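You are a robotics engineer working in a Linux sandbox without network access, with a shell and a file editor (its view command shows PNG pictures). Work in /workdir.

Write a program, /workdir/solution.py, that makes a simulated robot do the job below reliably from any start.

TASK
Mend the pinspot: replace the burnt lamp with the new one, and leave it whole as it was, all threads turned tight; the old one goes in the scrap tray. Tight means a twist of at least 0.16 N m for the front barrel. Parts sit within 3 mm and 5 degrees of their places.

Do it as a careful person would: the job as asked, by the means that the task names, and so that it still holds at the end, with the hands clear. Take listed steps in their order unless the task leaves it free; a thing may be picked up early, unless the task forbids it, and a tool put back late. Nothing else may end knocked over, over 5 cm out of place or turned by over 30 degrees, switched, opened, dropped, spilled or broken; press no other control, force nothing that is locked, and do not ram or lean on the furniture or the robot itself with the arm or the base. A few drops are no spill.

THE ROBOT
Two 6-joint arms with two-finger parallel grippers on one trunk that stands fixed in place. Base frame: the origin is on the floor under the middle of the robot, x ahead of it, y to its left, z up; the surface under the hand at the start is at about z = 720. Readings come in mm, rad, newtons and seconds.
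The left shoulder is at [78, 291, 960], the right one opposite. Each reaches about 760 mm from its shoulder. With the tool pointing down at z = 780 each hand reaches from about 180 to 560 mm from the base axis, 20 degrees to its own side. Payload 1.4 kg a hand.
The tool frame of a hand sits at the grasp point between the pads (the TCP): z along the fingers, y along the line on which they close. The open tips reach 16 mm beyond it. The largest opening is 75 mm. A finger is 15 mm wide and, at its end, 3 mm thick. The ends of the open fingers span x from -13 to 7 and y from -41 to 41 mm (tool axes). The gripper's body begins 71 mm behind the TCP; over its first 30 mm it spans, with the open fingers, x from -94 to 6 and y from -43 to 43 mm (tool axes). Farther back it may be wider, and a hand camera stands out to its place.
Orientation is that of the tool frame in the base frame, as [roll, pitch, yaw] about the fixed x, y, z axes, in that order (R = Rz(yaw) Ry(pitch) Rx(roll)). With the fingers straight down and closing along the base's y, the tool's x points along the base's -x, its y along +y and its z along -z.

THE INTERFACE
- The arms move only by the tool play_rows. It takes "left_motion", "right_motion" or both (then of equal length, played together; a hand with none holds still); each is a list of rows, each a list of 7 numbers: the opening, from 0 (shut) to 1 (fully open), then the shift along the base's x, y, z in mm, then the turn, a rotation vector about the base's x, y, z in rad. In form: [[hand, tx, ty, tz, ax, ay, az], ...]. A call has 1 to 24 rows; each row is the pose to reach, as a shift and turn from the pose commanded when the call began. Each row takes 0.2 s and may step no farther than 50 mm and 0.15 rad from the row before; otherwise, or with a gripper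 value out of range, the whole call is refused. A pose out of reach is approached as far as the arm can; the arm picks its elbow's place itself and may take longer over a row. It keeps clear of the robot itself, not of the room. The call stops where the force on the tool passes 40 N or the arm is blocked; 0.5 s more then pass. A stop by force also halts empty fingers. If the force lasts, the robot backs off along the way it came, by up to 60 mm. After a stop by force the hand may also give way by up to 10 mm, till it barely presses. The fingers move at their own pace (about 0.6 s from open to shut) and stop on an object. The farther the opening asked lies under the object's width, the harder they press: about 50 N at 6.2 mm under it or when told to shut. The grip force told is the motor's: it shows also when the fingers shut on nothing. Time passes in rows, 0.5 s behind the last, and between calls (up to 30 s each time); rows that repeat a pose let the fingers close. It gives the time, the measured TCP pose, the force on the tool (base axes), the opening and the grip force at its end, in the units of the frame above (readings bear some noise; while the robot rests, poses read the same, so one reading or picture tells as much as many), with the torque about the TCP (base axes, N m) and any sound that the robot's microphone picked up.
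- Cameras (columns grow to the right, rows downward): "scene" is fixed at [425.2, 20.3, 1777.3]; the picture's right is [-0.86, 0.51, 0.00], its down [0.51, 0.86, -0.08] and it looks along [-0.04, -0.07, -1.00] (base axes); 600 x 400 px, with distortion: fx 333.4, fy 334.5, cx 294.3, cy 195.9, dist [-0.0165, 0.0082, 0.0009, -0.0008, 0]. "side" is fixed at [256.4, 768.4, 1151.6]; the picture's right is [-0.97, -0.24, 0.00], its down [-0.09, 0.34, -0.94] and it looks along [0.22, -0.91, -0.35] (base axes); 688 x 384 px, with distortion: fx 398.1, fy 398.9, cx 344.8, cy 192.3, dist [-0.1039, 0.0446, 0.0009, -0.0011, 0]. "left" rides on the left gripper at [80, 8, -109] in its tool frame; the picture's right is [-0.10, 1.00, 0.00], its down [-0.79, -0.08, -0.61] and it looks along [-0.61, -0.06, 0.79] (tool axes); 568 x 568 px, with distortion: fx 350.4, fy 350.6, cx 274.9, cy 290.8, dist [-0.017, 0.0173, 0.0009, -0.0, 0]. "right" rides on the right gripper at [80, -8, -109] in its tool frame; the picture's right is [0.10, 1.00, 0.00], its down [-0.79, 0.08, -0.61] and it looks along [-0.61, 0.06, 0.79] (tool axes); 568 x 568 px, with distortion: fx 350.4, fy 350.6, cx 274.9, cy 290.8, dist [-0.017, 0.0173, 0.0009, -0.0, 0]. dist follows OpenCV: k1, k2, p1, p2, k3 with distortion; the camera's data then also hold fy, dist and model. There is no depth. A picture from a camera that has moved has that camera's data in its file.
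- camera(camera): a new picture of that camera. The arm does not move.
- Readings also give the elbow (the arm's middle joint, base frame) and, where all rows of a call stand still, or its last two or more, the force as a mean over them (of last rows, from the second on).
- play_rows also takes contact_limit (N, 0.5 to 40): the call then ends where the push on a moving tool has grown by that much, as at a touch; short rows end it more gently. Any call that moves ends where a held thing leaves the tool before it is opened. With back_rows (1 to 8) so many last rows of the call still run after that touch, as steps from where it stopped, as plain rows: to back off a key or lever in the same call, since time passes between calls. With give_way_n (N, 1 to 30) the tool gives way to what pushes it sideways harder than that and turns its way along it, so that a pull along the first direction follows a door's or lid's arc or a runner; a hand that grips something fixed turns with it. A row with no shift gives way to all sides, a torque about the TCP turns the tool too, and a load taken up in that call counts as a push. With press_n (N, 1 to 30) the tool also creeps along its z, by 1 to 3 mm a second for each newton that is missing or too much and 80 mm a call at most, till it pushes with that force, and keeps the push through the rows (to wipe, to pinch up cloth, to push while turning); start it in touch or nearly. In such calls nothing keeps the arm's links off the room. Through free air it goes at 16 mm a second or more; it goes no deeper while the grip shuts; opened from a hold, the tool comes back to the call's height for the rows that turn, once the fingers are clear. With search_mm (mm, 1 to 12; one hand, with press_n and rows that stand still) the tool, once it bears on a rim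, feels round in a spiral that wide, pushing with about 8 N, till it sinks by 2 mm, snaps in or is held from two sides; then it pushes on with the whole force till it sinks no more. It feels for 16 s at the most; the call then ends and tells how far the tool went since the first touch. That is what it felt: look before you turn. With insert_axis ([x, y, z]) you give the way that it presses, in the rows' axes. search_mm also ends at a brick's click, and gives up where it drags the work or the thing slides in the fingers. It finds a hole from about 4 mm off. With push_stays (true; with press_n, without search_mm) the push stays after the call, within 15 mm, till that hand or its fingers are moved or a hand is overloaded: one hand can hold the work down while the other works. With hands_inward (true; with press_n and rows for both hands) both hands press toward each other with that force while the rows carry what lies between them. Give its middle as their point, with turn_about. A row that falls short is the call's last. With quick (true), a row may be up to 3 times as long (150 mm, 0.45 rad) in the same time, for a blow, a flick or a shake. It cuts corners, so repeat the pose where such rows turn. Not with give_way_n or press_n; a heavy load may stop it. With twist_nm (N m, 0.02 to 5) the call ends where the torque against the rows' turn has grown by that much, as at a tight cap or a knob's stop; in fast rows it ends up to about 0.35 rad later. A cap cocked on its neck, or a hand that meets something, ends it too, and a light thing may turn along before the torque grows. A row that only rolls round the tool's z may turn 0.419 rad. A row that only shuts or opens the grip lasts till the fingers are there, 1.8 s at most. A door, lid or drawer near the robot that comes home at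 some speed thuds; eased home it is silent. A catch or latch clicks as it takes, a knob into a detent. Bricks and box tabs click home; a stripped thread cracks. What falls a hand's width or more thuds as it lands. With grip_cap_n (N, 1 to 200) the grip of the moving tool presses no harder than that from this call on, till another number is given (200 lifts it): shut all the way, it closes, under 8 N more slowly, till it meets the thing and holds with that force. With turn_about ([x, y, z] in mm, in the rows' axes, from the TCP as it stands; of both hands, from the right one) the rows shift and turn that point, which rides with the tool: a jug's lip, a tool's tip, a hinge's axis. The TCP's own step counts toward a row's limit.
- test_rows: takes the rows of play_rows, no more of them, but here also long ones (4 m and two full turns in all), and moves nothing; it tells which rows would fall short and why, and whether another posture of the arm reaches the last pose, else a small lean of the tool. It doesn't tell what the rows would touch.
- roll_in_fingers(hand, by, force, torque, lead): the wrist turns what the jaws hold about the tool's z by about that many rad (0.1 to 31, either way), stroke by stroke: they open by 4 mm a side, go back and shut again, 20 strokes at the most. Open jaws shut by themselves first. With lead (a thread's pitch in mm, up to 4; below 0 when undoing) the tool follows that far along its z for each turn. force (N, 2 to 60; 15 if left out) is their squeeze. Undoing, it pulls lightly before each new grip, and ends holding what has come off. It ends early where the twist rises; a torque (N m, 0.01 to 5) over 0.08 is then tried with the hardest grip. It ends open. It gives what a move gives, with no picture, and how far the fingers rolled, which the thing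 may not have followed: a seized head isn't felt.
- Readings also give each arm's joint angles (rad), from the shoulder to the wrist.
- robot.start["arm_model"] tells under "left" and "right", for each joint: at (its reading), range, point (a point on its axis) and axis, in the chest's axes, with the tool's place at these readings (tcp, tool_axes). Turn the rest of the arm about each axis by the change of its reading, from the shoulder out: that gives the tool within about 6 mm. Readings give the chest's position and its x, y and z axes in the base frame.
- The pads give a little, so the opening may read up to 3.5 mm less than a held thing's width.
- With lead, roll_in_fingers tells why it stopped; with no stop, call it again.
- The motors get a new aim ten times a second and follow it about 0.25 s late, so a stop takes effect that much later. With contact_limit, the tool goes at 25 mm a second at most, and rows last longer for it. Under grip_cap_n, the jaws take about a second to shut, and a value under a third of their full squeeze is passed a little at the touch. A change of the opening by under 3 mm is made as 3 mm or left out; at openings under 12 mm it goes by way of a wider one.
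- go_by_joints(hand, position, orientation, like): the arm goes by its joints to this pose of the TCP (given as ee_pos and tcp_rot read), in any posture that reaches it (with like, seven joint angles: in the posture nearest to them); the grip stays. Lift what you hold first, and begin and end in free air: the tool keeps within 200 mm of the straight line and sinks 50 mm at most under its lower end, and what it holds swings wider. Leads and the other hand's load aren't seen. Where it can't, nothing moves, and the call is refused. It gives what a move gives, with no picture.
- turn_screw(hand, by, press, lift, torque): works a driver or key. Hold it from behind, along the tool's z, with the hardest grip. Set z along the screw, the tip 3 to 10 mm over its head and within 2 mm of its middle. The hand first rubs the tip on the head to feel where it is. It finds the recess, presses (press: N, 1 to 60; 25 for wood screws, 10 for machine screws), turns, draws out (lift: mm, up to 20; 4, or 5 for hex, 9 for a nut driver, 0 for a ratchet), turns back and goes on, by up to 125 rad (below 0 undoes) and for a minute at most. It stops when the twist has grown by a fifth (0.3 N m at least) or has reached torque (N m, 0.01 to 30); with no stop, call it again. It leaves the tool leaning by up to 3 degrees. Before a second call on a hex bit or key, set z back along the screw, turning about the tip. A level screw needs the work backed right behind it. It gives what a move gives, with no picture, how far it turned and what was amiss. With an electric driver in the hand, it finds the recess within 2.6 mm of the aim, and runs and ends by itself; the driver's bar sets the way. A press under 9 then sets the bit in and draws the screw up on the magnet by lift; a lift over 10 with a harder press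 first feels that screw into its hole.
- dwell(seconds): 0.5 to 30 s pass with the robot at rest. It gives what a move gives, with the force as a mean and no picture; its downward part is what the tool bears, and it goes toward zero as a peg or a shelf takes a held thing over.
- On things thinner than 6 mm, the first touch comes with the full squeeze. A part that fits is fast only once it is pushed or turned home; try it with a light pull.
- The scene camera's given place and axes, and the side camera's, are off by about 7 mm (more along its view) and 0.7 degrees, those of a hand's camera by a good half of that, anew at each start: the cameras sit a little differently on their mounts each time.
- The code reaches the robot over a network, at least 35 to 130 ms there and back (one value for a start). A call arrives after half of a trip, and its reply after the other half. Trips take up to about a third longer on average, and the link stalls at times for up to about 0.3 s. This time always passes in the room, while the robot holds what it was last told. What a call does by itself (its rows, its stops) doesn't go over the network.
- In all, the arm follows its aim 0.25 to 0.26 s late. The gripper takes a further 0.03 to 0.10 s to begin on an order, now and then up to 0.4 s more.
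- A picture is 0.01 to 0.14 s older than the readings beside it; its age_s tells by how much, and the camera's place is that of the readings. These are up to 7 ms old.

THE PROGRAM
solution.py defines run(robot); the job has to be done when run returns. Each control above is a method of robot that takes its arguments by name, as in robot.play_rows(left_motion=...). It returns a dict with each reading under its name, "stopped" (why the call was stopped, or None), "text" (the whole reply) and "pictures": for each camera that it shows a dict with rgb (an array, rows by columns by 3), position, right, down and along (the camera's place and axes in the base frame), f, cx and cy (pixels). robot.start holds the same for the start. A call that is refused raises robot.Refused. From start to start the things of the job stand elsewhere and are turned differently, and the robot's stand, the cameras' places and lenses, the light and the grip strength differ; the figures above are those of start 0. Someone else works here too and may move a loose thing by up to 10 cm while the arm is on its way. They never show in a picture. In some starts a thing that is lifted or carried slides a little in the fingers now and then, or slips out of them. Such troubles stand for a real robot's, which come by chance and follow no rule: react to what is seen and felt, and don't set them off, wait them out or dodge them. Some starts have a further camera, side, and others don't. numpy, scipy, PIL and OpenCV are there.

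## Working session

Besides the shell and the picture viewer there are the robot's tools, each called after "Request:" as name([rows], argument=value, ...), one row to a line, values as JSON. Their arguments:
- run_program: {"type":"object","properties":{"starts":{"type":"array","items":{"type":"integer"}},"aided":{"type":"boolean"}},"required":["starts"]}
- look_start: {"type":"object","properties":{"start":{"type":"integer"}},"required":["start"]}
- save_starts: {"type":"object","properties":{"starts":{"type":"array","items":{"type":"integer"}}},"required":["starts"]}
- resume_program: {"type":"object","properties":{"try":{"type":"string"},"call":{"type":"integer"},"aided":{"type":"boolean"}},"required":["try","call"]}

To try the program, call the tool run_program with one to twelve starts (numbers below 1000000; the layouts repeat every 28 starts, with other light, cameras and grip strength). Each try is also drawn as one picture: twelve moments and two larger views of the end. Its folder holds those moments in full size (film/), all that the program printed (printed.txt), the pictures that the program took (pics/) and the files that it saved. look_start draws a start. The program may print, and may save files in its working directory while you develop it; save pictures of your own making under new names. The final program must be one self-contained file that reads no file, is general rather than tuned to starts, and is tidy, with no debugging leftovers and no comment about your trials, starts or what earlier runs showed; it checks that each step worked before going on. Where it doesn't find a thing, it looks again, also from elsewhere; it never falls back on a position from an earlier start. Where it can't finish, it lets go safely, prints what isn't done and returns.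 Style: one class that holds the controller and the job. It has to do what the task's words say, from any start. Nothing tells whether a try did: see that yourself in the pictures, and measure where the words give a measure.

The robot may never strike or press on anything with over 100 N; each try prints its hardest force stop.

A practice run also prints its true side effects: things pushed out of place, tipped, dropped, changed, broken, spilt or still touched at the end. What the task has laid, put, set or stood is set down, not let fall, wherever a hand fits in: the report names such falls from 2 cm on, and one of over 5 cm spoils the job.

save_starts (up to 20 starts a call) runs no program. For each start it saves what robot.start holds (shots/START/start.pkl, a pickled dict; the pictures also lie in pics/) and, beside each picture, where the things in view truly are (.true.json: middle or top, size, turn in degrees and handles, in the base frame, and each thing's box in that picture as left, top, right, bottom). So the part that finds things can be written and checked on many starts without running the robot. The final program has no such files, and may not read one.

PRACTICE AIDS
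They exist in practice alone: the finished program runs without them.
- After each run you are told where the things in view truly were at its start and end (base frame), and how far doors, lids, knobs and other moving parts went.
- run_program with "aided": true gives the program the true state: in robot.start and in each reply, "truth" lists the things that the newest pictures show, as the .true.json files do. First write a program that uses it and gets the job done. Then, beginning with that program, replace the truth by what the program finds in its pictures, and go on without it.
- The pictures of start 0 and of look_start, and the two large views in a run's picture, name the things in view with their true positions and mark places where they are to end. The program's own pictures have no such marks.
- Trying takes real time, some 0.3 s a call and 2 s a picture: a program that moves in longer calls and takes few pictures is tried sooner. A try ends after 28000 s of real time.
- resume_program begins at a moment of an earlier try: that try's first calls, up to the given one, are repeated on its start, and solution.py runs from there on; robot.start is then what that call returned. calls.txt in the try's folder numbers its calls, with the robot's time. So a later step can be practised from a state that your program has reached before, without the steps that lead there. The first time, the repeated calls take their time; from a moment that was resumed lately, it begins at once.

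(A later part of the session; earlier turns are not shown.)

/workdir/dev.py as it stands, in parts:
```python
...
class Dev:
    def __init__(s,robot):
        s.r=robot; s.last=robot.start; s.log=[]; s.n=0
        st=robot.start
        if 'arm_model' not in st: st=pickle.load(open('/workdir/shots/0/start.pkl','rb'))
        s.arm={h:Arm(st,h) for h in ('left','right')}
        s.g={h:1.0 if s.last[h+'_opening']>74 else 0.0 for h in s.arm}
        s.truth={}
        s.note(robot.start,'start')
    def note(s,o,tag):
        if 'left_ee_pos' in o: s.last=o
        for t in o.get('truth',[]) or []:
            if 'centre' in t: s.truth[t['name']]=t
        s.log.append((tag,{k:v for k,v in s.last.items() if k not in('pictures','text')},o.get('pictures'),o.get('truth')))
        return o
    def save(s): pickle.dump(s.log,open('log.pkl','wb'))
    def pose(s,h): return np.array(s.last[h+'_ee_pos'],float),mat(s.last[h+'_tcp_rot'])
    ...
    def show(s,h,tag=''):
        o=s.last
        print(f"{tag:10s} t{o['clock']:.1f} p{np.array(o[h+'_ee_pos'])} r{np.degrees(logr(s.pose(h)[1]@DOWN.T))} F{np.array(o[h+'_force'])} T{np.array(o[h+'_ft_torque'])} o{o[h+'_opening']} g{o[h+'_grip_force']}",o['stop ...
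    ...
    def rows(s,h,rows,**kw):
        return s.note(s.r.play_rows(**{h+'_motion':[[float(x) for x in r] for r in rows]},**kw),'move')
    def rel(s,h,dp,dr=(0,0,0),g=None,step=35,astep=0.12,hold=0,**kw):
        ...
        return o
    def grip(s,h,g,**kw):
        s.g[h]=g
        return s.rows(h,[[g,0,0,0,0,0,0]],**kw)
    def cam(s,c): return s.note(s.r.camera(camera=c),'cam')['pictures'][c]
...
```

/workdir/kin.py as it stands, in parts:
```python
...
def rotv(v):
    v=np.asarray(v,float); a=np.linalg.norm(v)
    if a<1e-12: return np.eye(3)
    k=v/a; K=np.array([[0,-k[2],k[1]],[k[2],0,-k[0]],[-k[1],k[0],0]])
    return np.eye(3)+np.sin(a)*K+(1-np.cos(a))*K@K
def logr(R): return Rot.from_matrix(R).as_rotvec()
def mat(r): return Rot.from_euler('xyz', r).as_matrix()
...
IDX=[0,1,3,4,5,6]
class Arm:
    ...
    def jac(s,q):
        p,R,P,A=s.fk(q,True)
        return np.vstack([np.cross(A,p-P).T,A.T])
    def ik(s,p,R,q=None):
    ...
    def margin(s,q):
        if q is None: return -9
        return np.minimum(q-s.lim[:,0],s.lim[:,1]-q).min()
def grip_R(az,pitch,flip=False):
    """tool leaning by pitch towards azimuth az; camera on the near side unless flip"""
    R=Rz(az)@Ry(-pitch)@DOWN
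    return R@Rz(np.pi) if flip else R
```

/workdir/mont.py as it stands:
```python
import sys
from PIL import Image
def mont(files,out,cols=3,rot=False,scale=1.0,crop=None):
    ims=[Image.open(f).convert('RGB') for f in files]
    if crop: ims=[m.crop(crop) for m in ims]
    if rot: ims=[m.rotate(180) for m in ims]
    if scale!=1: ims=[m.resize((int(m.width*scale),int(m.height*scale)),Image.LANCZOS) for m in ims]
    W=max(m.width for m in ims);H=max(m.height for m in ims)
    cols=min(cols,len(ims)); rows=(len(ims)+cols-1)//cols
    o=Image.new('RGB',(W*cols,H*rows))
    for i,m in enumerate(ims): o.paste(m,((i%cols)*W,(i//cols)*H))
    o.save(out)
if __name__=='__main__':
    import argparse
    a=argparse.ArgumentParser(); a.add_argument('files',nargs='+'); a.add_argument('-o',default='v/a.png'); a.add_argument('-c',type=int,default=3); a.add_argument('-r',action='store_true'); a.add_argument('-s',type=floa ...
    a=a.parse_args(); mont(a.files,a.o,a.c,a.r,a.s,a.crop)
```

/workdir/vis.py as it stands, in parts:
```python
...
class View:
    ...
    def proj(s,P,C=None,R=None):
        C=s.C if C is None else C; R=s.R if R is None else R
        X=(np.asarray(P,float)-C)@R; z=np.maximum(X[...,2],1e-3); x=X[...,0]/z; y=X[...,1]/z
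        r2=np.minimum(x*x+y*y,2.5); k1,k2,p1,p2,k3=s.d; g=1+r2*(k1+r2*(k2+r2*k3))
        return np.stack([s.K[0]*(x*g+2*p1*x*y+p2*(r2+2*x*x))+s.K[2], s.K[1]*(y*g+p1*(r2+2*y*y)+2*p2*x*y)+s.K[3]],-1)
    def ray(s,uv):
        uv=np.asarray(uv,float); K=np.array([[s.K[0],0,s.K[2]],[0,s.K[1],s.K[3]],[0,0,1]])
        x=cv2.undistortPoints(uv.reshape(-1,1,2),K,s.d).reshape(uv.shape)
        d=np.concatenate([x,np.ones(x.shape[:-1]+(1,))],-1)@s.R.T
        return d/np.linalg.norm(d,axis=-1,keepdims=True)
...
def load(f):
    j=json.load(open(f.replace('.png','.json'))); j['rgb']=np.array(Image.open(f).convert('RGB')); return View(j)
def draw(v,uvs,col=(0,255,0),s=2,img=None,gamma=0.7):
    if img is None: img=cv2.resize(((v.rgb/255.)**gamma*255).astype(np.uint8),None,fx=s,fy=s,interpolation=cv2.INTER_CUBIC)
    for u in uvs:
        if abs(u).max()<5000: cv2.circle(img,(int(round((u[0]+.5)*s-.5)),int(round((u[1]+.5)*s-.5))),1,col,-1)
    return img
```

```bash
cd /workdir; cat > fit.py <<'E'
from vis import *
Z=np.array([0,0,1.])
def unit(v): return v/np.linalg.norm(v,axis=-1,keepdims=True)
def seg(a,b,out,pol,n):
    """samples on a line: point, tangent, a direction to the outside, polarity (+1: brighter outside)"""
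    a,b=np.array(a,float),np.array(b,float); t=(np.arange(n)+.5)/n
    return np.c_[a+t[:,None]*(b-a),np.tile(unit(b-a),(n,1)),np.tile(out,(n,1)),np.full(n,pol)]
def ring(r,z,pol,n,a0=0,a1=2*np.pi):
    a=a0+(np.arange(n)+.5)/n*(a1-a0); c,s=np.cos(a),np.sin(a)
    return np.c_[r*c,r*s,np.full(n,z),-s,c,0*a,c,s,0*a,np.full(n,pol)]
def limb(C,r0,z0,r1,z1,pol,n):
    """the two silhouette lines of a cone about z as seen from C"""
    d=np.hypot(C[0],C[1]); k=(r1-r0)/(z1-z0); rc=r0+k*(C[2]-z0)
    if abs(rc)>=d: return np.zeros((0,10))
    o=[]
    for sg in(-1,1):
        a=np.arctan2(C[1],C[0])+sg*np.arccos(rc/d); e=np.array([np.cos(a),np.sin(a),0])
        o.append(seg(e*r0+Z*z0,e*r1+Z*z1,e,pol,n))
    return np.vstack(o)
def hidden(C,P,r,z0,z1):
    """is the line of sight from C to P cut by the upright cylinder?"""
    d=P-C; a=(d[:,:2]**2).sum(1); b=d[:,:2]@C[:2]; disc=b*b-a*(C[:2]@C[:2]-r*r)
    w=np.sqrt(np.maximum(disc,0)); t0=(-b-w)/a; t1=np.minimum((-b+w)/a,1)
    za,zb=C[2]+t0*d[:,2],C[2]+t1*d[:,2]
    return (disc>0)&(t0<t1)&(np.maximum(za,zb)>z0)&(np.minimum(za,zb)<z1)
PAR=dict(th=8,rb=2,lx0=-55,lx1=-40,ly=35,lz=8.2,r=27.6,top=152,bx=60,by=75)
def body_edges(C,p=PAR,barrel=True):
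    E=[]; rb=p['rb']
    for e,h,l in(((1,0,0),p['bx'],p['by']),((-1,0,0),p['bx'],p['by']),((0,1,0),p['by'],p['bx']),((0,-1,0),p['by'],p['bx'])):
        e=np.array(e,float); t=np.cross(Z,e)
        z=rb if C@e>h else p['th']-rb
        c=e*(h-rb)+Z*z; w=C-c; w=unit(w-t*(w@t)); n=np.cross(t,w); n*=np.sign(n@e)
        c=c+n*rb
        E.append(seg(c-t*(l-4),c+t*(l-4),n,1,24))
    a,b,y,z=p['lx0'],p['lx1'],p['ly'],p['lz']
    E+=[seg((a,-y+2,z),(a,y-2,z),(-1,0,0),-1,14),seg((b,-y+2,z),(b,y-2,z),(1,0,0),-1,14),seg((a+2,y,z),(b-2,y,z),(0,1,0),-1,6),seg((a+2,-y,z),(b-2,-y,z),(0,-1,0),-1,6)]
    E=np.vstack(E); P=E[:,:3]
    ok=~hidden(C,P,31,0,154)&~hidden(C,P,47,0,50)|(np.abs(P[:,0])<50)&(np.abs(P[:,1])<40)&~hidden(C,P,31,0,154)
    if not barrel: return E,ok
    B=[limb(C,p['r'],62,p['r'],150,1,24)]
    a=np.arctan2(C[1],C[0]); w=np.arccos(p['r']/np.hypot(*C[:2]))
    B.append(ring(p['r']-.2,p['top']-.3,1,24,a+w,a+2*np.pi-w))
    B=np.vstack(B)
    return np.vstack([E,B]),np.r_[ok,np.ones(len(B),bool)]
def image_edges(v,E,C,R):
    u=v.proj(E[:,:3],C,R); t=v.proj(E[:,:3]+.5*E[:,3:6],C,R)-u; o=v.proj(E[:,:3]+.5*E[:,6:9],C,R)-u
    n=unit(np.c_[t[:,1],-t[:,0]]+1e-12); n*=np.where((n*o).sum(1)<0,-1,1)[:,None]
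    return u,n
def inside(v,u,m=3):
    h,w=v.g.shape; ok=(u[:,0]>m)&(u[:,0]<w-1-m)&(u[:,1]>m)&(u[:,1]<h-1-m)
    i=np.clip(u,0,[w-1,h-1]).astype(int)
    return ok&~v.mask[i[:,1],i[:,0]]
def search(v,u,n,pol,L,minstep=6):
    s=np.arange(-L-1,L+1.01,.5); q=u[:,None]+s[None,:,None]*n[:,None]
    t=np.c_[-n[:,1],n[:,0]][:,None]
    pr=sum(map_coordinates(v.g,[(q+k*t)[...,1],(q+k*t)[...,0]],order=1,mode='nearest') for k in(-1,0,1))/3
    g=pr[:,2:]-pr[:,:-2]; g=np.where(pol[:,None]==0,np.abs(g),g*pol[:,None]); s=s[1:-1]
    k=np.argmax((g*np.exp(-.5*(s/(1.2*L))**2))[:,1:-1],1)+1; i=np.arange(len(u))
    a,b,c=g[i,k-1],g[i,k],g[i,k+1]
    ok=(b>=a)&(b>=c)&(b>minstep)
    return s[k]+.25*(a-c)/np.minimum(a-2*b+c,-1e-6),ok,b
def coarse(v,E,C,R,span=60):
    g=cv2.GaussianBlur(np.log(v.g+15),(0,0),2); gx=cv2.Sobel(g,cv2.CV_32F,1,0)/8; gy=cv2.Sobel(g,cv2.CV_32F,0,1)/8
    gx[v.mask]=0; gy[v.mask]=0; h,w=g.shape
    sh=np.mgrid[-span:span+1:3,-span:span+1:3].reshape(2,-1).T
    best=(-1,)
    for roll in np.radians([-6,-4,-2,0,2,4,6]):
      for sc in(.95,1,1.05):
        c=E[:,:3].mean(0); C1=c+(C-c)*sc; R1=rotv(unit(c-C)*roll)@R
        u,n=image_edges(v,E,C1,R1); q=np.round(u[None]+sh[:,None]).astype(int)
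        ok=(q[...,0]>=0)&(q[...,0]<w)&(q[...,1]>=0)&(q[...,1]<h); x=np.clip(q[...,0],0,w-1); y=np.clip(q[...,1],0,h-1)
        d=(gx[y,x]*n[:,0]+gy[y,x]*n[:,1]); d=np.where(E[:,9]==0,abs(d),d*E[:,9])
        S=(np.clip(d,-.02,.1)*ok).sum(1); k=S.argmax()
        if S[k]>best[0]: best=(S[k],C1,R1,sh[k],u.mean(0))
    S,C1,R1,s,um=best
    v.C,v.R=C1,R1; a,b=v.ray(um),v.ray(um+s)
    return C1,rotv(np.cross(b,a))@R1,S/len(E)
def refine(v,model,C,R,Ls=(10,7,5,3,2,2),prior=(30,.2)):
    C0,R0=C.copy(),R.copy()
    for L in Ls:
        E,ok=model(C); u,n=image_edges(v,E,C,R); ok=ok&inside(v,u); tot=ok.sum()
        d,f,_=search(v,u,n,E[:,9],L); ok&=f
        E,n,q=E[ok],n[ok],(u+d[:,None]*n)[ok]
        for it in range(4):
            res=lambda x:((v.proj(E[:,:3],C+x[:3],rotv(x[3:])@R)-q)*n).sum(1)
            r=res(np.zeros(6)); J=np.stack([(res(np.eye(6)[i]*h)-r)/h for i,h in enumerate([.01]*3+[1e-4]*3)],1)
            w=1/(1+(r/max(.4,L/4))**2)**2
            Pm=np.diag([prior[0]**-2]*3+[prior[1]**-2]*3)
            x=-np.linalg.solve(J.T@(J*w[:,None])+Pm,J.T@(w*r)+Pm@np.r_[C-C0,logr(R@R0.T)])
            C=C+x[:3]; R=rotv(x[3:])@R
    return C,R,dict(ok=ok,q=q,n=n,r=r,good=(abs(r)<1).sum(),tot=tot,H=J.T@(J*w[:,None]))
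E
cat > t2.py <<'E'
import glob,pickle
from fit import *
from scipy.optimize import least_squares
np.set_printoptions(precision=2,suppress=True,linewidth=170)
log=pickle.load(open('runs/004_start0/log.pkl','rb'))
L=[(l[1],View(l[2]['left'])) for l in log if l[2] and 'left' in l[2]]
O=np.array([405,30,720.])
M=np.zeros((568,568),np.uint8)
cv2.fillPoly(M,[np.array([(0,568),(0,440),(40,425),(45,390),(130,330),(185,245),(205,245),(215,470),(310,470),(310,415),(385,415),(380,232),(400,232),(500,335),(568,375),(568,568)])],1)
p=dict(PAR); S=[]
for rd,v in L:
    v.mask=M>0
    E,ok=body_edges(v.C-O); C,R,sc=coarse(v,E[ok],v.C-O,v.R); S.append([C,R])
keys=['th','lx0','lx1','ly','lz','r']
for rep in range(4):
    I=[]
    for (rd,v),s in zip(L,S):
        s[0],s[1],info=refine(v,lambda C:body_edges(C,p),s[0],s[1]); I.append(info)
    def res(x):
        pp=dict(p); pp.update(zip(keys,x[:len(keys)])); o=[]
        for i,((rd,v),s,f) in enumerate(zip(L,S,I)):
            y=x[len(keys)+6*i:][:6]; C=s[0]+y[:3]
            E=body_edges(C,pp)[0][f['ok']]
            o.append(((v.proj(E[:,:3],C,rotv(y[3:]/100)@s[1])-f['q'])*f['n']).sum(1))
        return np.concatenate(o)
    r=least_squares(res,np.r_[[p[k] for k in keys],np.zeros(6*len(L))],loss='cauchy',f_scale=.5,max_nfev=8)
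    p.update(zip(keys,r.x)); print({k:round(float(p[k]),2) for k in keys},np.median(abs(r.fun)))
ims=[]
out=[]
for (rd,v),s in zip(L,S):
    C,R,f=refine(v,lambda C:body_edges(C,p),s[0],s[1],Ls=(3,2,2))
    dR=R@v.R0.T; tcp=np.array(rd['left_ee_pos']); Rt=mat(rd['left_tcp_rot'])
    print(f['good'],f['tot'],'dC',C+O-v.C0,'dTCP',C+O+dR@(tcp-v.C0)-tcp,'dR',np.degrees(logr(dR)),'tool',np.degrees(Rt.T@logr(dR)),'sd',np.sqrt(np.diag(np.linalg.inv(f['H'])))[:3]*.4)
    out.append((rd,v.C0,v.R0,C+O,R,f['H']))
    E,ok=body_edges(C,p); ims.append(draw(v,v.proj(E[ok,:3],C,R),s=1)[::-1,::-1])
pickle.dump(out,open('cal0.pkl','wb'))
Image.fromarray(np.vstack([np.hstack(ims[i:i+3]) for i in (0,4)])).save('v/a.png')
E
time python3 t2.py
```

```text
{'th': 9.46, 'lx0': -54.45, 'lx1': -37.82, 'ly': 35.08, 'lz': 10.55, 'r': 28.04} 0.20911400004275393
{'th': 10.91, 'lx0': -54.57, 'lx1': -38.27, 'ly': 35.33, 'lz': 11.06, 'r': 28.26} 0.16729698091364884
{'th': 11.07, 'lx0': -54.59, 'lx1': -38.28, 'ly': 35.36, 'lz': 11.09, 'r': 28.29} 0.15368105148651812
{'th': 11.12, 'lx0': -54.58, 'lx1': -38.28, 'ly': 35.36, 'lz': 11.07, 'r': 28.29} 0.14481303795604286
158 160 dC [-9.47 -6.29 -6.54] dTCP [ -3.37 -15.11  -1.12] dR [-4.   -3.31 -0.88] tool [ 3.98 -3.34  0.9 ] sd [1.13 0.68 1.  ]
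173 185 dC [-10.75  -7.27  -9.84] dTCP [ -7.69 -15.31  -3.7 ] dR [-3.9  -2.05 -0.73] tool [ 1.69 -4.07  0.75] sd [0.41 0.33 0.15]
144 152 dC [-12.55  -6.03 -10.43] dTCP [ -9.4  -14.71  -3.61] dR [-4.17 -2.28 -0.98] tool [ 1.71 -4.43  0.97] sd [0.39 0.34 0.36]
159 178 dC [-10.69  -7.42  -6.08] dTCP [ -9.25 -14.67   2.15] dR [-3.62 -2.54 -1.61] tool [ 1.5  -4.27  1.26] sd [0.38 0.32 0.25]
153 178 dC [-9.91 -5.74 -3.11] dTCP [-10.33 -11.71   6.8 ] dR [-3.28 -3.08 -2.  ] tool [ 1.47 -4.47  1.46] sd [0.3  0.24 0.45]
59 80 dC [-9.22 -7.34 -2.01] dTCP [ -9.63 -13.14   7.54] dR [-3.08 -3.05 -1.99] tool [ 1.35 -4.32  1.52] sd [0.68 0.59 0.33]
154 175 dC [-10.13  -2.54  -1.1 ] dTCP [-9.2  -5.33  5.49] dR [-3.27 -4.21 -1.32] tool [-2.99 -3.28  3.23] sd [0.22 0.27 0.41]
166 182 dC [-12.12  -3.71  -4.84] dTCP [-9.7  -8.57  1.43] dR [-3.52 -3.15 -1.09] tool [-2.78 -3.5   1.88] sd [0.2  0.45 0.27]
171 187 dC [-14.92  -2.74  -8.15] dTCP [-10.99  -9.57  -3.16] dR [-3.68 -2.61 -0.67] tool [-2.62 -3.67  0.69] sd [0.22 0.49 0.21]
165 179 dC [-4.82 -6.85 -2.33] dTCP [ -1.34 -15.33  -1.18] dR [-4.03 -1.73 -0.58] tool [ 4.38 -0.23  0.61] sd [0.54 0.27 0.23]
171 190 dC [-7.18 -9.82 -0.8 ] dTCP [ -4.99 -17.12  -0.36] dR [-3.84 -1.2  -0.89] tool [ 4.12  0.18 -0.16] sd [0.6  0.3  0.42]
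164 183 dC [ -8.9  -12.8   -2.54] dTCP [ -7.25 -17.34  -1.59] dR [-3.25 -1.33 -0.71] tool [ 3.39 -0.14 -1.16] sd [0.36 0.31 0.55]
141 177 dC [-10.36  -6.05  -3.67] dTCP [-10.62 -12.26   6.71] dR [-3.4  -3.29 -2.05] tool [ 1.48 -4.7   1.53] sd [0.33 0.26 0.49]
76 180 dC [ 0.27 -8.57 -9.93] dTCP [ -4.23 -15.07   3.36] dR [-4.45 -3.57 -3.25] tool [ 3.11 -5.59  1.5 ] sd [0.45 0.44 0.63]
164 176 dC [-12.71  -6.97  -9.72] dTCP [ -9.35 -15.45  -2.93] dR [-4.13 -2.3  -0.83] tool [ 1.68 -4.43  0.82] sd [0.51 0.45 0.39]
130 134 dC [-17.12  -2.85 -17.3 ] dTCP [-10.67 -13.94 -12.83] dR [-5.02 -2.81  0.27] tool [ 1.99 -5.38  0.45] sd [0.72 0.69 0.84]
real	0m52.463s
user	0m54.067s
sys	0m1.081s
```

```bash
cd /workdir; cat > t3.py <<'E'
import pickle
from fit import *
from scipy.optimize import least_squares
np.set_printoptions(precision=2,suppress=True,linewidth=170)
D=pickle.load(open('cal0.pkl','rb')); D=[d for i,d in enumerate(D) if i not in (13,)]
A=Arm(pickle.load(open('shots/0/start.pkl','rb')),'left')
def grav(q):
    p,R,P,X=A.fk(q,True)
    ms=[((P[1]+P[2])/2,1.3,1),((P[2]+P[3])/2,1.0,2),(P[3],.4,3),(P[4],.35,4),(P[5]+R[:,2]*30,.7,5)]
    return np.array([sum(X[j]@np.cross((c-P[j])/1000,[0,0,-9.81*m]) for c,m,k in ms if k>=j) for j in range(6)])
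def pred(x,rd,C0,R0,mode):
    q=np.array(rd['left_joint angles'])[IDX]; p0,Rt0=A.fk(q)
    dq=x[:6].copy(); t=grav(q)
    if mode>0: dq=dq+x[12:18]*t
    if mode>1: dq=dq+x[18:24]*np.tanh(t/.05)
    p,Rt=A.fk(q+dq/57.3)
    c=Rt0.T@(C0-p0)+x[6:9]; r=rotv(x[9:12]/57.3)@Rt0.T@R0
    return p+Rt@c,Rt@r
for mode in (0,1,2):
    def res(x):
        o=[]
        for rd,C0,R0,C,R,H in D:
            c,r=pred(x,rd,C0,R0,mode); o.append(np.linalg.cholesky(np.linalg.inv(np.linalg.inv(H)*.16+np.diag([.2**2]*3+[1e-3**2]*3))).T@np.r_[c-C,logr(r@R.T)])
        return np.r_[np.concatenate(o),x[:6]/5,x[6:9]/3,x[9:12]/.5,x[12:18]/[1,.3,.3,1,1,1],x[18:]/1]
    r=least_squares(res,np.zeros(24),loss='soft_l1')
    print(mode,r.cost,r.x.reshape(4,6),sep='\n')
    if mode!=1:
      for rd,C0,R0,C,R,H in D:
        c,rr=pred(r.x,rd,C0,R0,mode); dR=R@rr.T; tcp=np.array(rd['left_ee_pos'])
        print(C-c,C+dR@(tcp-c)-tcp,np.degrees(logr(dR)),np.array(rd['left_joint angles'])[IDX],grav(np.array(rd['left_joint angles'])[IDX])[1:5])
E
python3 t3.py
```

```text
0
314.40810538638414
[[  0.09  -3.1    4.43  -5.55  -2.44  -0.76]
 [  0.37 -10.43   0.05  -0.62   0.14   0.15]
 [  0.     0.     0.     0.     0.     0.  ]
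 [  0.     0.     0.     0.     0.     0.  ]]
[-3.84  2.86  3.33] [-2.55  2.12  4.39] [-0.56 -0.74  0.16] [0.47 0.14 1.63 1.39 1.58 0.46] [ 6.08  4.93  0.11 -0.  ]
[-1.19  0.04 -2.75] [-1.13  0.48 -2.92] [0.04 0.11 0.31] [ 0.66  0.59  1.25  1.31  1.57 -0.03] [9.44 4.95 0.13 0.  ]
[-1.29 -0.11 -3.38] [-1.03 -0.4  -3.05] [-0.23 -0.1   0.09] [ 0.66  0.56  1.64  0.94  1.57 -0.04] [8.88 4.62 0.14 0.  ]
[-0.64 -0.5   0.9 ] [-0.57 -0.57  1.04] [ 0.07 -0.15 -0.11] [ 0.65  0.37  1.69  0.82  1.56 -0.04] [8.03 5.12 0.44 0.01]
[1.15 0.35 2.28] [1.29 0.14 2.94] [ 0.07 -0.42 -0.16] [ 0.65  0.18  2.23  0.21  1.55 -0.04] [6.16 4.72 0.73 0.01]
[-0.07  0.32  2.06] [0.12 0.34 2.42] [ 0.29 -0.43 -0.14] [ 0.66  0.34  1.69  0.58  1.55 -0.03] [8.11 5.43 0.73 0.01]
[1.71 1.21 2.11] [1.64 1.58 1.27] [ 0.41 -0.25 -0.14] [ 0.4   0.44  1.83  0.65  1.1  -1.11] [8.11 4.71 0.39 0.2 ]
[-0.41 -1.28  0.91] [-0.29 -0.48 -0.12] [0.57 0.08 0.13] [ 0.55  0.5   1.5   0.99  1.34 -1.02] [8.9  5.04 0.31 0.1 ]
[-2.04 -2.27 -0.82] [-1.85 -1.24 -1.59] [0.56 0.18 0.38] [ 0.59  0.58  1.38  1.18  1.57 -0.98] [ 9.33  4.89  0.13 -0.  ]
[-2.92  1.27 -5.26] [-2.21  2.09 -4.54] [ 0.06 -0.5   0.52] [0.73 0.61 1.35 1.19 1.57 1.08] [9.52 4.89 0.13 0.  ]
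[-4.98 -0.88 -3.86] [-4.35 -0.11 -2.78] [ 0.16 -0.53  0.28] [0.84 0.5  1.49 1.05 1.81 1.17] [ 8.87  5.    0.25 -0.1 ]
[-5.99 -3.58 -6.55] [-5.15 -2.04 -3.47] [ 0.65 -1.19  0.42] [0.94 0.47 1.75 0.74 2.08 1.24] [ 8.42  4.76  0.34 -0.21]
[0.67 0.09 1.81] [ 0.9  -0.34  2.97] [-0.06 -0.61 -0.21] [ 0.65  0.18  2.22  0.22  1.54 -0.04] [6.17 4.74 0.72 0.01]
[-1.14 -1.31  0.05] [-0.77 -1.38  0.34] [-0.21 -0.09  0.24] [ 0.65  0.36  1.7   1.07  1.57 -0.05] [7.69 4.82 0.14 0.  ]
[-4.77  2.24 -9.05] [-2.85  0.73 -8.14] [-0.91 -0.76  0.68] [ 0.66  0.72  1.29  1.48  1.58 -0.04] [ 9.72  4.44 -0.29 -0.  ]
1
215.7581826460314
[[  0.09  -6.55   5.83  -5.17  -2.53  -0.76]
 [  0.21 -10.05   3.64  -0.7   -0.     0.15]
 [  0.     0.37  -0.32   0.98   5.26   0.  ]
 [  0.     0.     0.     0.     0.     0.  ]]
2
209.58193580656672
[[  0.04  -6.58   6.3   -5.33  -2.61  -0.84]
 [  0.03 -10.34   4.    -0.74   0.01   0.16]
 [  0.     0.38  -0.43   0.87   1.65   0.  ]
 [ -0.    -0.16   0.16   0.18   0.52   0.  ]]
[-0.69  1.03  1.96] [-0.92  1.18  1.76] [-0.08  0.13  0.2 ] [0.47 0.14 1.63 1.39 1.58 0.46] [ 6.08  4.93  0.11 -0.  ]
[-0.88 -0.42 -0.42] [-0.45 -0.11 -0.29] [-0.05 -0.08  0.35] [ 0.66  0.59  1.25  1.31  1.57 -0.03] [9.44 4.95 0.13 0.  ]
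[-0.72 -0.73 -1.62] [-0.17 -1.08 -1.05] [-0.29 -0.25  0.13] [ 0.66  0.56  1.64  0.94  1.57 -0.04] [8.88 4.62 0.14 0.  ]
[-0.57 -0.75  0.37] [-0.63 -0.73  0.28] [ 0.12 -0.03 -0.09] [ 0.65  0.37  1.69  0.82  1.56 -0.04] [8.03 5.12 0.44 0.01]
[0.55 0.64 0.05] [ 0.35  0.56 -0.21] [ 0.24 -0.04 -0.17] [ 0.65  0.18  2.23  0.21  1.55 -0.04] [6.16 4.72 0.73 0.01]
[-0.48  0.39  0.59] [-0.34  0.31  0.99] [ 0.2  -0.39 -0.15] [ 0.66  0.34  1.69  0.58  1.55 -0.03] [8.11 5.43 0.73 0.01]
[2.7  1.38 1.25] [1.9  1.23 1.51] [-0.13  0.   -0.38] [ 0.4   0.44  1.83  0.65  1.1  -1.11] [8.11 4.71 0.39 0.2 ]
[ 0.17 -1.46  1.34] [-0.15 -1.26  1.06] [0.15 0.26 0.02] [ 0.55  0.5   1.5   0.99  1.34 -1.02] [8.9  5.04 0.31 0.1 ]
[-1.48 -2.42  1.98] [-0.81 -1.26  1.11] [ 0.64 -0.06  0.42] [ 0.59  0.58  1.38  1.18  1.57 -0.98] [ 9.33  4.89  0.13 -0.  ]
[-2.63  0.46 -2.51] [-1.36  0.72 -1.51] [-0.26 -0.81  0.55] [0.73 0.61 1.35 1.19 1.57 1.08] [9.52 4.89 0.13 0.  ]
[-4.45 -1.89 -3.96] [-2.86 -0.54 -1.46] [ 0.38 -1.22  0.42] [0.84 0.5  1.49 1.05 1.81 1.17] [ 8.87  5.    0.25 -0.1 ]
[-5.58 -5.02 -7.37] [-4.03 -2.8  -2.21] [ 0.88 -2.07  0.62] [0.94 0.47 1.75 0.74 2.08 1.24] [ 8.42  4.76  0.34 -0.21]
[ 0.07  0.38 -0.44] [-0.06  0.05 -0.22] [ 0.11 -0.21 -0.24] [ 0.65  0.18  2.22  0.22  1.54 -0.04] [6.17 4.74 0.72 0.01]
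[-0.36 -2.04  0.15] [-0.43 -1.62 -0.12] [0.05 0.19 0.28] [ 0.65  0.36  1.7   1.07  1.57 -0.05] [7.69 4.82 0.14 0.  ]
[-4.29  1.69 -4.27] [-2.57  0.67 -3.49] [-0.72 -0.69  0.68] [ 0.66  0.72  1.29  1.48  1.58 -0.04] [ 9.72  4.44 -0.29 -0.  ]
```

```bash
cd /workdir; cat > t3.py <<'E'
import pickle
from fit import *
from scipy.optimize import least_squares
np.set_printoptions(precision=2,suppress=True,linewidth=170)
D=pickle.load(open('cal0.pkl','rb')); D=[d for i,d in enumerate(D) if i not in (13,)]
A=Arm(pickle.load(open('shots/0/start.pkl','rb')),'left')
def grav(q):
    p,R,P,X=A.fk(q,True)
    ms=[((P[1]+P[2])/2,1.3,1),((P[2]+P[3])/2,1.0,2),(P[3],.4,3),(P[4],.35,4),(P[5]+R[:,2]*30,.7,5)]
    return np.array([sum(X[j]@np.cross((c-P[j])/1000,[0,0,-9.81*m]) for c,m,k in ms if k>=j) for j in range(6)])
G={id(d[0]):grav(np.array(d[0]['left_joint angles'])[IDX]) for d in D}
def pred(x,rd,C0,R0):
    q=np.array(rd['left_joint angles'])[IDX]; p0,Rt0=A.fk(q)
    t=G[id(rd)]; x=x.reshape(-1,6)
    dq=x[0]+x[2]*t+x[3]*(q-[.65,.45,1.6,1,1.57,0])
    p,Rt=A.fk(q+dq/57.3)
    c=Rt0.T@(C0-p0)+x[1,:3]; r=rotv(x[1,3:]/57.3)@Rt0.T@R0
    B=rotv(x[4,3:]/57.3); o=np.array([405,30,850])
    return B@(p+Rt@c-o)+o+x[4,:3],B@Rt@r
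for name,on in dict(base=[0,0,1],baseT=[0,0,2],gain=[0,1,0],gaingrav=[1,1,0],basegrav=[1,0,1],all=[1,1,1]).items():
    sd=np.r_[[5]*6,[3]*3,[.5]*3,np.array([1,.3,.3,1,1,1])*on[0],np.full(6,3)*on[1],np.array([20]*3+[3*(on[2]==1)]*3)*(on[2]>0)]+1e-4
    def res(x):
        o=[]
        for rd,C0,R0,C,R,H in D:
            c,r=pred(x*sd,rd,C0,R0); o.append(np.linalg.cholesky(np.linalg.inv(np.linalg.inv(H)*.16+np.diag([.2**2]*3+[1e-3**2]*3))).T@np.r_[c-C,logr(r@R.T)])
        return np.r_[np.concatenate(o),x]
    r=least_squares(res,np.zeros(30),loss='soft_l1'); x=r.x*sd
    print(name,r.cost,x.reshape(-1,6),sep='\n')
    if name in('base',):
      for rd,C0,R0,C,R,H in D:
        c,rr=pred(x,rd,C0,R0); dR=R@rr.T; tcp=np.array(rd['left_ee_pos'])
        print(C-c,C+dR@(tcp-c)-tcp,np.degrees(logr(dR)),np.array(rd['left_joint angles'])[IDX])
E
python3 t3.py
```

```text
base
64.62674923732185
[[ -0.39   1.12  -0.03  -4.58  -2.87  -1.4 ]
 [ -1.56  -6.83  -2.44   0.09   0.08   0.17]
 [  0.     0.    -0.     0.     0.    -0.  ]
 [ -0.     0.     0.     0.    -0.     0.  ]
 [-15.02   6.61   4.42   0.36  -1.25   0.54]]
[-0.95  1.39 -0.45] [-0.48  0.85 -0.07] [-0.16 -0.26 -0.16] [0.47 0.14 1.63 1.39 1.58 0.46]
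[1.05 0.07 0.22] [ 0.79  0.34 -0.09] [0.14 0.16 0.02] [ 0.66  0.59  1.25  1.31  1.57 -0.03]
[-1.1   0.14 -0.61] [-1.16 -0.32 -0.42] [-0.14 -0.06 -0.18] [ 0.66  0.56  1.64  0.94  1.57 -0.04]
[-0.26  0.06  0.33] [-0.46 -0.17  0.29] [-0.    0.03 -0.14] [ 0.65  0.37  1.69  0.82  1.56 -0.04]
[-0.06  1.11 -0.78] [ 0.01  0.91 -0.35] [-0.24 -0.06  0.01] [ 0.65  0.18  2.23  0.21  1.55 -0.04]
[ 0.4  -0.11  0.83] [ 0.49 -0.08  0.97] [-0.03 -0.06  0.03] [ 0.66  0.34  1.69  0.58  1.55 -0.03]
[-0.24 -0.9   0.27] [-0.39 -0.76 -0.06] [ 0.15 -0.06 -0.1 ] [ 0.4   0.44  1.83  0.65  1.1  -1.11]
[ 0.1 -0.6  0.3] [ 0.15 -0.31 -0.08] [0.21 0.04 0.06] [ 0.55  0.5   1.5   0.99  1.34 -1.02]
[-0.23 -0.45  0.31] [ 0.03 -0.12  0.08] [ 0.18 -0.08  0.09] [ 0.59  0.58  1.38  1.18  1.57 -0.98]
[ 1.39 -0.26  0.11] [ 0.82  0.3  -0.18] [0.17 0.26 0.17] [0.73 0.61 1.35 1.19 1.57 1.08]
[ 0.04 -0.14  0.4 ] [-0.34  0.13  0.03] [0.01 0.2  0.14] [0.84 0.5  1.49 1.05 1.81 1.17]
[-0.62 -1.56 -2.01] [-0.51 -0.47 -0.75] [ 0.19 -0.49  0.41] [0.94 0.47 1.75 0.74 2.08 1.24]
[-0.53  0.75 -1.31] [-0.38  0.33 -0.4 ] [-0.36 -0.24 -0.05] [ 0.65  0.18  2.22  0.22  1.54 -0.04]
[-0.59  0.58 -0.19] [-0.54  0.33 -0.03] [-0.12 -0.05 -0.03] [ 0.65  0.36  1.7   1.07  1.57 -0.05]
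[-2.67  2.45 -3.66] [-0.98  1.07 -2.78] [-0.67 -0.84 -0.02] [ 0.66  0.72  1.29  1.48  1.58 -0.04]
baseT
119.87805087859034
[[ -1.02   0.28   0.12  -4.57  -2.03  -1.66]
 [ -1.69  -7.29  -1.69  -0.07   0.03   0.2 ]
 [  0.     0.    -0.     0.    -0.     0.  ]
 [ -0.     0.    -0.    -0.     0.     0.  ]
 [-20.29   1.21  -0.23   0.     0.     0.  ]]
gain
196.35213495267078
[[  0.07  -3.54   4.46  -4.96  -2.52  -0.85]
 [ -0.68 -10.15   3.52  -0.66  -0.1    0.14]
 [  0.    -0.     0.     0.     0.     0.  ]
 [  1.45   2.28  -0.3   -0.76  -1.45   0.51]
 [ -0.    -0.    -0.     0.     0.     0.  ]]
gaingrav
183.3828581989647
[[ 0.16 -3.66  7.04 -5.56 -2.4  -0.73]
 [ 0.01 -9.82  3.43 -0.55 -0.26  0.17]
 [ 0.    0.02 -0.53  2.15 -0.03  0.  ]
 [ 1.21  2.06 -0.4   0.64 -1.69  0.45]
 [-0.   -0.   -0.    0.    0.    0.  ]]
basegrav
58.75913981324466
[[ -0.34  -0.72   1.39  -4.24  -2.87  -1.36]
 [ -1.54  -6.91  -3.03   0.05   0.11   0.16]
 [  0.     0.1   -0.21   0.18   0.04   0.  ]
 [ -0.    -0.     0.     0.     0.     0.  ]
 [-12.8    5.45  -0.86   0.47  -1.06   0.54]]
all
55.721783412899725
[[ -0.34  -1.23   1.96  -4.35  -2.87  -1.35]
 [ -1.55  -6.97  -2.29   0.04   0.04   0.17]
 [  0.     0.18  -0.33   0.66   0.13   0.  ]
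 [  0.12  -0.49   0.14   0.4   -0.12   0.11]
 [-12.64   5.39   1.05   0.38  -1.17   0.54]]
```

```bash
cd /workdir; python3 - <<'E'
s=open('dev.py').read()
s=s.replace("        s.truth={}\n","        s.truth={}\n        s.cmd={h:s.pose(h) for h in s.arm}\n")
s=s.replace("o.get('pictures'),o.get('truth')))","o.get('pictures'),o.get('truth'),dict(s.cmd)))")
s=s.replace("""        return s.note(s.r.play_rows(""","""        p,R=s.cmd[h]; s.cmd[h]=(p+np.array(rows[-1][1:4]),rotv(rows[-1][4:7])@R)
        return s.note(s.r.play_rows(""")
s=s.replace("    def grip(s","""    def goc(s,h,p,R,g=None,**kw):
        p0,R0=s.cmd[h]
        return s.rel(h,np.array(p)-p0,logr(R@R0.T),g,**kw)
    def grip(s""")
open('dev.py','w').write(s)
E
cat > solution.py <<'E'
import sys,time; sys.path.insert(0,'/workdir')
from dev import *
r=np.radians
def run(robot):
    D=Dev(robot); t0=time.time()
    c=np.array(D.truth['front barrel']['centre'])
    for h,o,sg in(('left','right',1),('right','left',-1)):
        D.goc(o,[250,-330*sg,950],grip_R(0,0))
        base=np.array([60,300*sg]); az0=np.degrees(np.arctan2(*(c[:2]-base)[::-1]))
        D.goc(h,[280,300*sg,900],grip_R(0,0))
        for g in(1,.5,0):
            D.grip(h,g,hold=0) if 0 else D.grip(h,g); D.cam(h)
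        D.g[h]=1
        first=True
        for az,pitch,back,z in [(0,5,130,900),(0,30,80,850),(0,45,100,840),(0,20,40,900),(-45,25,70,900),(-45,30,80,850),(-45,10,90,890),(0,10,90,900),(45,10,90,890),(45,30,80,850),(45,25,70,900),(0,25,0,900),(0,25,150,820),(0,0,170,830)]:
            az+=az0
            p=np.array([c[0]-back*np.cos(r(az)),c[1]-back*np.sin(r(az)),z])
            R=grip_R(r(az),r(pitch))
            if D.arm[h].margin(D.arm[h].ik(p,R))<.05: print('skip',az,pitch); continue
            out=D.goc(h,p,R)
            if out['stopped'] or 'reach' in out['text']:
                D.show(h); D.cmd[h]=D.pose(h)
            D.note(robot.dwell(seconds=0.5),'dwell')
            D.cam(h)
        D.rel(h,[0,0,100])
    D.save(); print(time.time()-t0)
E
```

```text
(no output)
```

Request:
run_program(starts=[0,1,2,3,5,6], aided=true)

```text
start 0: the program ran to its end; ended at 88 s after 102 calls; force stops 0; side effects: none; picture: runs/006_start0/film.png
truly, at the start (base frame, mm): amber filter lens middle [405.0, 30.0, 848.0], turned -90.0 degrees; new lamp middle [422.0, 278.0, 734.0], turned -62.0 degrees; front barrel middle [405.0, 30.0, 826.0], turned -90.0 degrees; scrap tray top [408.0, -300.0, 724.0], turned -52.0 degrees; pinspot body middle [405.0, 30.0, 758.0], turned -90.0 degrees; lamp block middle [326.0, 314.0, 729.0], turned -77.0 degrees; scrap tray middle [408.0, -300.0, 736.0], turned -52.0 degrees
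truly, at the end (base frame, mm): amber filter lens middle [405.0, 30.0, 848.0], turned -90.0 degrees; new lamp middle [422.0, 278.0, 734.0], turned -62.0 degrees; front barrel middle [405.0, 30.0, 826.0], turned -90.0 degrees; scrap tray top [408.0, -300.0, 724.0], turned -52.0 degrees; lamp block middle [326.0, 314.0, 729.0], turned -77.0 degrees; pinspot body middle [405.0, 30.0, 758.0], turned -90.0 degrees; scrap tray middle [408.0, -300.0, 736.0], turned -52.0 degrees
64.74997472763062

start 1: the program ran to its end; ended at 92 s after 102 calls; force stops 0; side effects: none; picture: runs/006_start1/film.png
truly, at the start (base frame, mm): amber filter lens middle [455.0, -20.0, 848.0], turned -90.0 degrees; new lamp middle [438.0, 264.0, 733.0], turned 97.0 degrees; front barrel middle [455.0, -20.0, 826.0], turned -90.0 degrees; scrap tray top [390.0, -321.0, 724.0], turned -61.0 degrees; lamp block middle [398.0, 225.0, 729.0], turned -118.0 degrees; pinspot body middle [455.0, -20.0, 758.0], turned -90.0 degrees; scrap tray middle [390.0, -321.0, 736.0], turned -61.0 degrees; pinspot leaflet middle [679.0, -52.0, 853.0], turned -94.0 degrees
truly, at the end (base frame, mm): amber filter lens middle [455.0, -20.0, 848.0], turned -90.0 degrees; new lamp middle [438.0, 264.0, 733.0], turned 97.0 degrees; front barrel middle [455.0, -20.0, 826.0], turned -90.0 degrees; scrap tray top [390.0, -321.0, 724.0], turned -61.0 degrees; pinspot body middle [455.0, -20.0, 758.0], turned -90.0 degrees; lamp block middle [398.0, 225.0, 729.0], turned -118.0 degrees; scrap tray middle [390.0, -321.0, 736.0], turned -61.0 degrees; pinspot leaflet middle [679.0, -52.0, 853.0], turned -94.0 degrees
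66.27206468582153

start 2: the program ran to its end; ended at 88 s after 102 calls; force stops 0; side effects: none; picture: runs/006_start2/film.png
truly, at the start (base frame, mm): amber filter lens middle [455.0, -20.0, 848.0], turned -90.0 degrees; new lamp middle [523.0, 154.0, 734.0], turned 116.0 degrees; front barrel middle [455.0, -20.0, 826.0], turned -90.0 degrees; scrap tray top [459.0, -298.0, 724.0], turned -62.0 degrees; scrap tray middle [459.0, -298.0, 736.0], turned -62.0 degrees; lamp block middle [383.0, 156.0, 729.0], turned -62.0 degrees; pinspot body middle [455.0, -20.0, 758.0], turned -90.0 degrees
truly, at the end (base frame, mm): amber filter lens middle [455.0, -20.0, 848.0], turned -90.0 degrees; new lamp middle [523.0, 154.0, 734.0], turned 116.0 degrees; front barrel middle [455.0, -20.0, 826.0], turned -90.0 degrees; scrap tray top [459.0, -298.0, 724.0], turned -62.0 degrees; pinspot body middle [455.0, -20.0, 758.0], turned -90.0 degrees; scrap tray middle [459.0, -298.0, 736.0], turned -62.0 degrees; lamp block middle [383.0, 156.0, 729.0], turned -62.0 degrees
63.44146490097046

start 3: the program ran to its end; ended at 94 s after 102 calls; force stops 0; side effects: none; picture: runs/006_start3/film.png
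truly, at the start (base frame, mm): amber filter lens middle [455.0, -20.0, 848.0], turned -90.0 degrees; new lamp middle [574.0, 183.0, 733.0], turned -162.0 degrees; front barrel middle [455.0, -20.0, 826.0], turned -90.0 degrees; scrap tray top [347.0, -197.0, 724.0], turned -93.0 degrees; scrap tray middle [347.0, -197.0, 736.0], turned -93.0 degrees; pinspot body middle [455.0, -20.0, 758.0], turned -90.0 degrees; lamp block middle [490.0, 154.0, 729.0], turned -90.0 degrees
truly, at the end (base frame, mm): amber filter lens middle [455.0, -20.0, 848.0], turned -90.0 degrees; new lamp middle [574.0, 183.0, 733.0], turned -162.0 degrees; front barrel middle [455.0, -20.0, 826.0], turned -90.0 degrees; scrap tray top [347.0, -197.0, 724.0], turned -93.0 degrees; scrap tray middle [347.0, -197.0, 736.0], turned -93.0 degrees; pinspot body middle [455.0, -20.0, 758.0], turned -90.0 degrees; lamp block middle [490.0, 154.0, 729.0], turned -90.0 degrees
66.64760184288025

start 5: the program ran to its end; ended at 95 s after 102 calls; force stops 0; side effects: none; picture: runs/006_start5/film.png
truly, at the start (base frame, mm): amber filter lens middle [505.0, 30.0, 848.0], turned -90.0 degrees; new lamp middle [447.0, 225.0, 733.0], turned 120.0 degrees; front barrel middle [505.0, 30.0, 826.0], turned -90.0 degrees; scrap tray top [445.0, -190.0, 724.0], turned -113.0 degrees; scrap tray middle [445.0, -190.0, 736.0], turned -113.0 degrees; pinspot body middle [505.0, 30.0, 758.0], turned -90.0 degrees; lamp block middle [516.0, 350.0, 729.0], turned -121.0 degrees
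truly, at the end (base frame, mm): amber filter lens middle [505.0, 30.0, 848.0], turned -90.0 degrees; new lamp middle [447.0, 225.0, 733.0], turned 120.0 degrees; front barrel middle [505.0, 30.0, 826.0], turned -90.0 degrees; scrap tray top [445.0, -190.0, 724.0], turned -113.0 degrees; pinspot body middle [505.0, 30.0, 758.0], turned -90.0 degrees; scrap tray middle [445.0, -190.0, 736.0], turned -113.0 degrees; lamp block middle [516.0, 350.0, 729.0], turned -121.0 degrees; pinspot leaflet middle [748.0, -15.0, 853.0], turned -82.0 degrees
68.53102421760559

start 6: the program ran to its end; ended at 83 s after 93 calls; force stops 0; side effects: none; picture: runs/006_start6/film.png
truly, at the start (base frame, mm): amber filter lens middle [505.0, -70.0, 848.0], turned -90.0 degrees; new lamp middle [396.0, 46.0, 734.0], turned -113.0 degrees; front barrel middle [505.0, -70.0, 826.0], turned -90.0 degrees; scrap tray top [452.0, -355.0, 724.0], turned -91.0 degrees; scrap tray middle [452.0, -355.0, 736.0], turned -91.0 degrees; pinspot body middle [505.0, -70.0, 758.0], turned -90.0 degrees; lamp block middle [477.0, 256.0, 729.0], turned -90.0 degrees
truly, at the end (base frame, mm): amber filter lens middle [505.0, -70.0, 848.0], turned -90.0 degrees; new lamp middle [396.0, 46.0, 734.0], turned -113.0 degrees; front barrel middle [505.0, -70.0, 826.0], turned -90.0 degrees; scrap tray top [452.0, -355.0, 724.0], turned -91.0 degrees; pinspot body middle [505.0, -70.0, 758.0], turned -90.0 degrees; scrap tray middle [452.0, -355.0, 736.0], turned -91.0 degrees; lamp block middle [477.0, 256.0, 729.0], turned -90.0 degrees
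skip -84.74219083104529 10
skip 5.257809168954701 10
skip -39.7421908310453 25
59.83877754211426
```

```bash
cd /workdir; ls runs
```

```text
003_start4
004_start0
005_start0
006_start0
006_start1
006_start2
006_start3
006_start5
006_start6
```

```bash
cd /workdir; cat > t4.py <<'E'
import pickle
from kin import *
np.set_printoptions(precision=2,suppress=True,linewidth=170)
for s in (0,1,3):
  log=pickle.load(open(f'runs/006_start{s}/log.pkl','rb'))
  for h in('left','right'):
    A=Arm(log[0][1],h); X=[];T=[];dq=[];mv=[]
    qp=None
    for i,(tag,rd,pics,tr,cmd) in enumerate(log):
        if tag!='dwell' or h not in log[i+1][2]: continue
        q=np.array(rd[h+'_joint angles'])[IDX]; q=A.ik(np.array(rd[h+'_ee_pos']),mat(rd[h+'_tcp_rot']),q); qc=A.ik(*cmd[h],q)
        J=A.jac(q); J[:3]/=1000; tau=J.T@np.r_[rd[h+'_force'],rd[h+'_ft_torque']]
        q1=A.ik(np.array(log[i-1][1][h+'_ee_pos']),mat(log[i-1][1][h+'_tcp_rot']),q)
        if s==0 and h=='left': print('cmd-q',(qc-q)*1000,'tau',tau,'moved',np.sign(q-qp) if qp is not None else '', 'creep',np.abs(q-q1).max()*1000//1)
        X.append(qc-q);T.append(tau); qp=q
    X=np.array(X);T=np.array(T)
    print(s,h,'K',np.array([np.polyfit(X[:,j],T[:,j],1)[0] for j in range(6)]),'max dev mrad',abs(X).max(0)*1000,'mean',X.mean(0)*1000,'tau sd',T.std(0))
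E
python3 t4.py; python3 mont.py $(ls runs/006_start0/pics/*_left.png | sed -n '2,4p') $(ls runs/006_start0/pics/*_right.png | sed -n '2,4p') -c 3 -s 1
```

```text
cmd-q [-3.83  6.46 -8.51 -4.18  7.08 -6.26] tau [-0.    0.13  0.3   0.2  -0.04 -0.02] moved  creep 1.0
cmd-q [-0.62 -2.16  1.17 -7.59  4.1  -4.41] tau [ 0.07 -0.08 -0.42 -0.24 -0.07  0.04] moved [-1. -1.  1. -1.  1. -1.] creep 3.0
cmd-q [ -1.31 -16.04   3.69   6.97   1.13  -5.52] tau [-0.04  0.21 -0.2  -0.13 -0.01  0.  ] moved [ 1. -1.  1. -1.  1.  1.] creep 3.0
cmd-q [-5.59  7.98 -6.83  0.78 -4.64 -2.86] tau [ 0.18  0.21  0.53  0.34 -0.1   0.04] moved [ 1.  1. -1.  1.  1. -1.] creep 14.0
cmd-q [-1.97  2.14 -0.55  2.85 -6.02 -2.28] tau [-0.18 -0.11  0.01  0.06  0.1  -0.01] moved [-1. -1.  1.  1. -1. -1.] creep 2.0
cmd-q [-2.61  3.01  9.52 -8.68 -4.34 -1.18] tau [ 0.08 -0.26 -0.15  0.01 -0.03  0.04] moved [-1.  1.  1. -1. -1. -1.] creep 0.0
cmd-q [ 5.7   5.96 -3.61 -0.36  5.37 11.38] tau [-0.2   0.32  0.53  0.26  0.1   0.  ] moved [ 1.  1. -1.  1.  1.  1.] creep 2.0
cmd-q [-1.69 -7.54  2.42  3.59  3.4  -1.13] tau [ 0.06 -0.27 -0.66 -0.42 -0.08  0.01] moved [ 1. -1.  1. -1.  1.  1.] creep 2.0
cmd-q [6.08 0.04 1.87 2.46 2.78 9.3 ] tau [ 0.01  0.06  0.49  0.4  -0.02 -0.12] moved [ 1.  1. -1.  1.  1.  1.] creep 3.0
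cmd-q [ 3.76 -7.89  8.72 -7.81  8.51  2.72] tau [ 0.31  0.23 -0.18 -0.25 -0.2   0.05] moved [ 1. -1.  1. -1.  1.  1.] creep 1.0
cmd-q [ 0.76  1.17 -8.05  3.8  -3.    2.1 ] tau [ 0.08  0.4   0.48  0.16 -0.04  0.05] moved [-1. -1. -1.  1. -1. -1.] creep 3.0
cmd-q [-3.2   5.86  0.8  -8.03 -8.4  -6.03] tau [-0.08  0.47  0.83  0.52  0.05  0.02] moved [-1.  1. -1. -1. -1. -1.] creep 2.0
cmd-q [ 2.32  5.94 -0.76 -6.51 -2.38  2.6 ] tau [-0.12 -0.08 -0.5  -0.32  0.1  -0.04] moved [-1. -1.  1. -1. -1. -1.] creep 3.0
cmd-q [-3.72  5.3  -7.31  7.   -5.6  -2.18] tau [ 0.26 -0.07  0.04  0.08 -0.15 -0.03] moved [ 1.  1. -1.  1.  1.  1.] creep 1.0
0 left K [ -9.48   3.28 -35.61   3.61  -4.77  -3.17] max dev mrad [ 6.08 16.04  9.52  8.68  8.51 11.38] mean [-0.42  0.73 -0.53 -1.12 -0.14 -0.27] tau sd [0.15 0.23 0.44 0.28 0.09 0.04]
0 right K [-10.07   3.5  -70.04  17.81   2.14  -3.39] max dev mrad [ 5.48 16.04  9.83 13.41 10.54  8.35] mean [-0.78  2.71 -1.87 -0.77  1.06 -1.4 ] tau sd [0.18 0.21 0.52 0.38 0.08 0.05]
1 left K [ -0.25  25.53 -57.35  46.76  -4.69  -7.08] max dev mrad [ 6.67 15.31 16.89 14.04 11.49  6.96] mean [-0.92 -0.9   0.52  0.54 -1.6  -1.93] tau sd [0.21 0.28 0.7  0.51 0.08 0.05]
1 right K [  5.42   6.78 -37.01  36.54  -5.44  -4.42] max dev mrad [ 3.93 15.1  13.97 13.04  7.37  9.02] mean [ 0.07 -0.4  -0.4   1.46  1.5   1.12] tau sd [0.26 0.3  0.56 0.39 0.11 0.04]
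3 left K [ -7.14  24.86 -46.91  47.84   2.93  -2.89] max dev mrad [ 4.14 20.11 22.04 12.86  7.37  7.87] mean [ 0.01  2.14 -3.14  2.2   0.81 -0.82] tau sd [0.26 0.29 0.63 0.44 0.09 0.05]
3 right K [ -7.    11.03 -48.94  31.17   0.02  -0.03] max dev mrad [ 4.35 10.1   8.45  7.55  7.85  9.7 ] mean [-0.23  0.63 -0.76  0.29  0.9  -0.35] tau sd [0.2  0.2  0.51 0.37 0.09 0.06]
```

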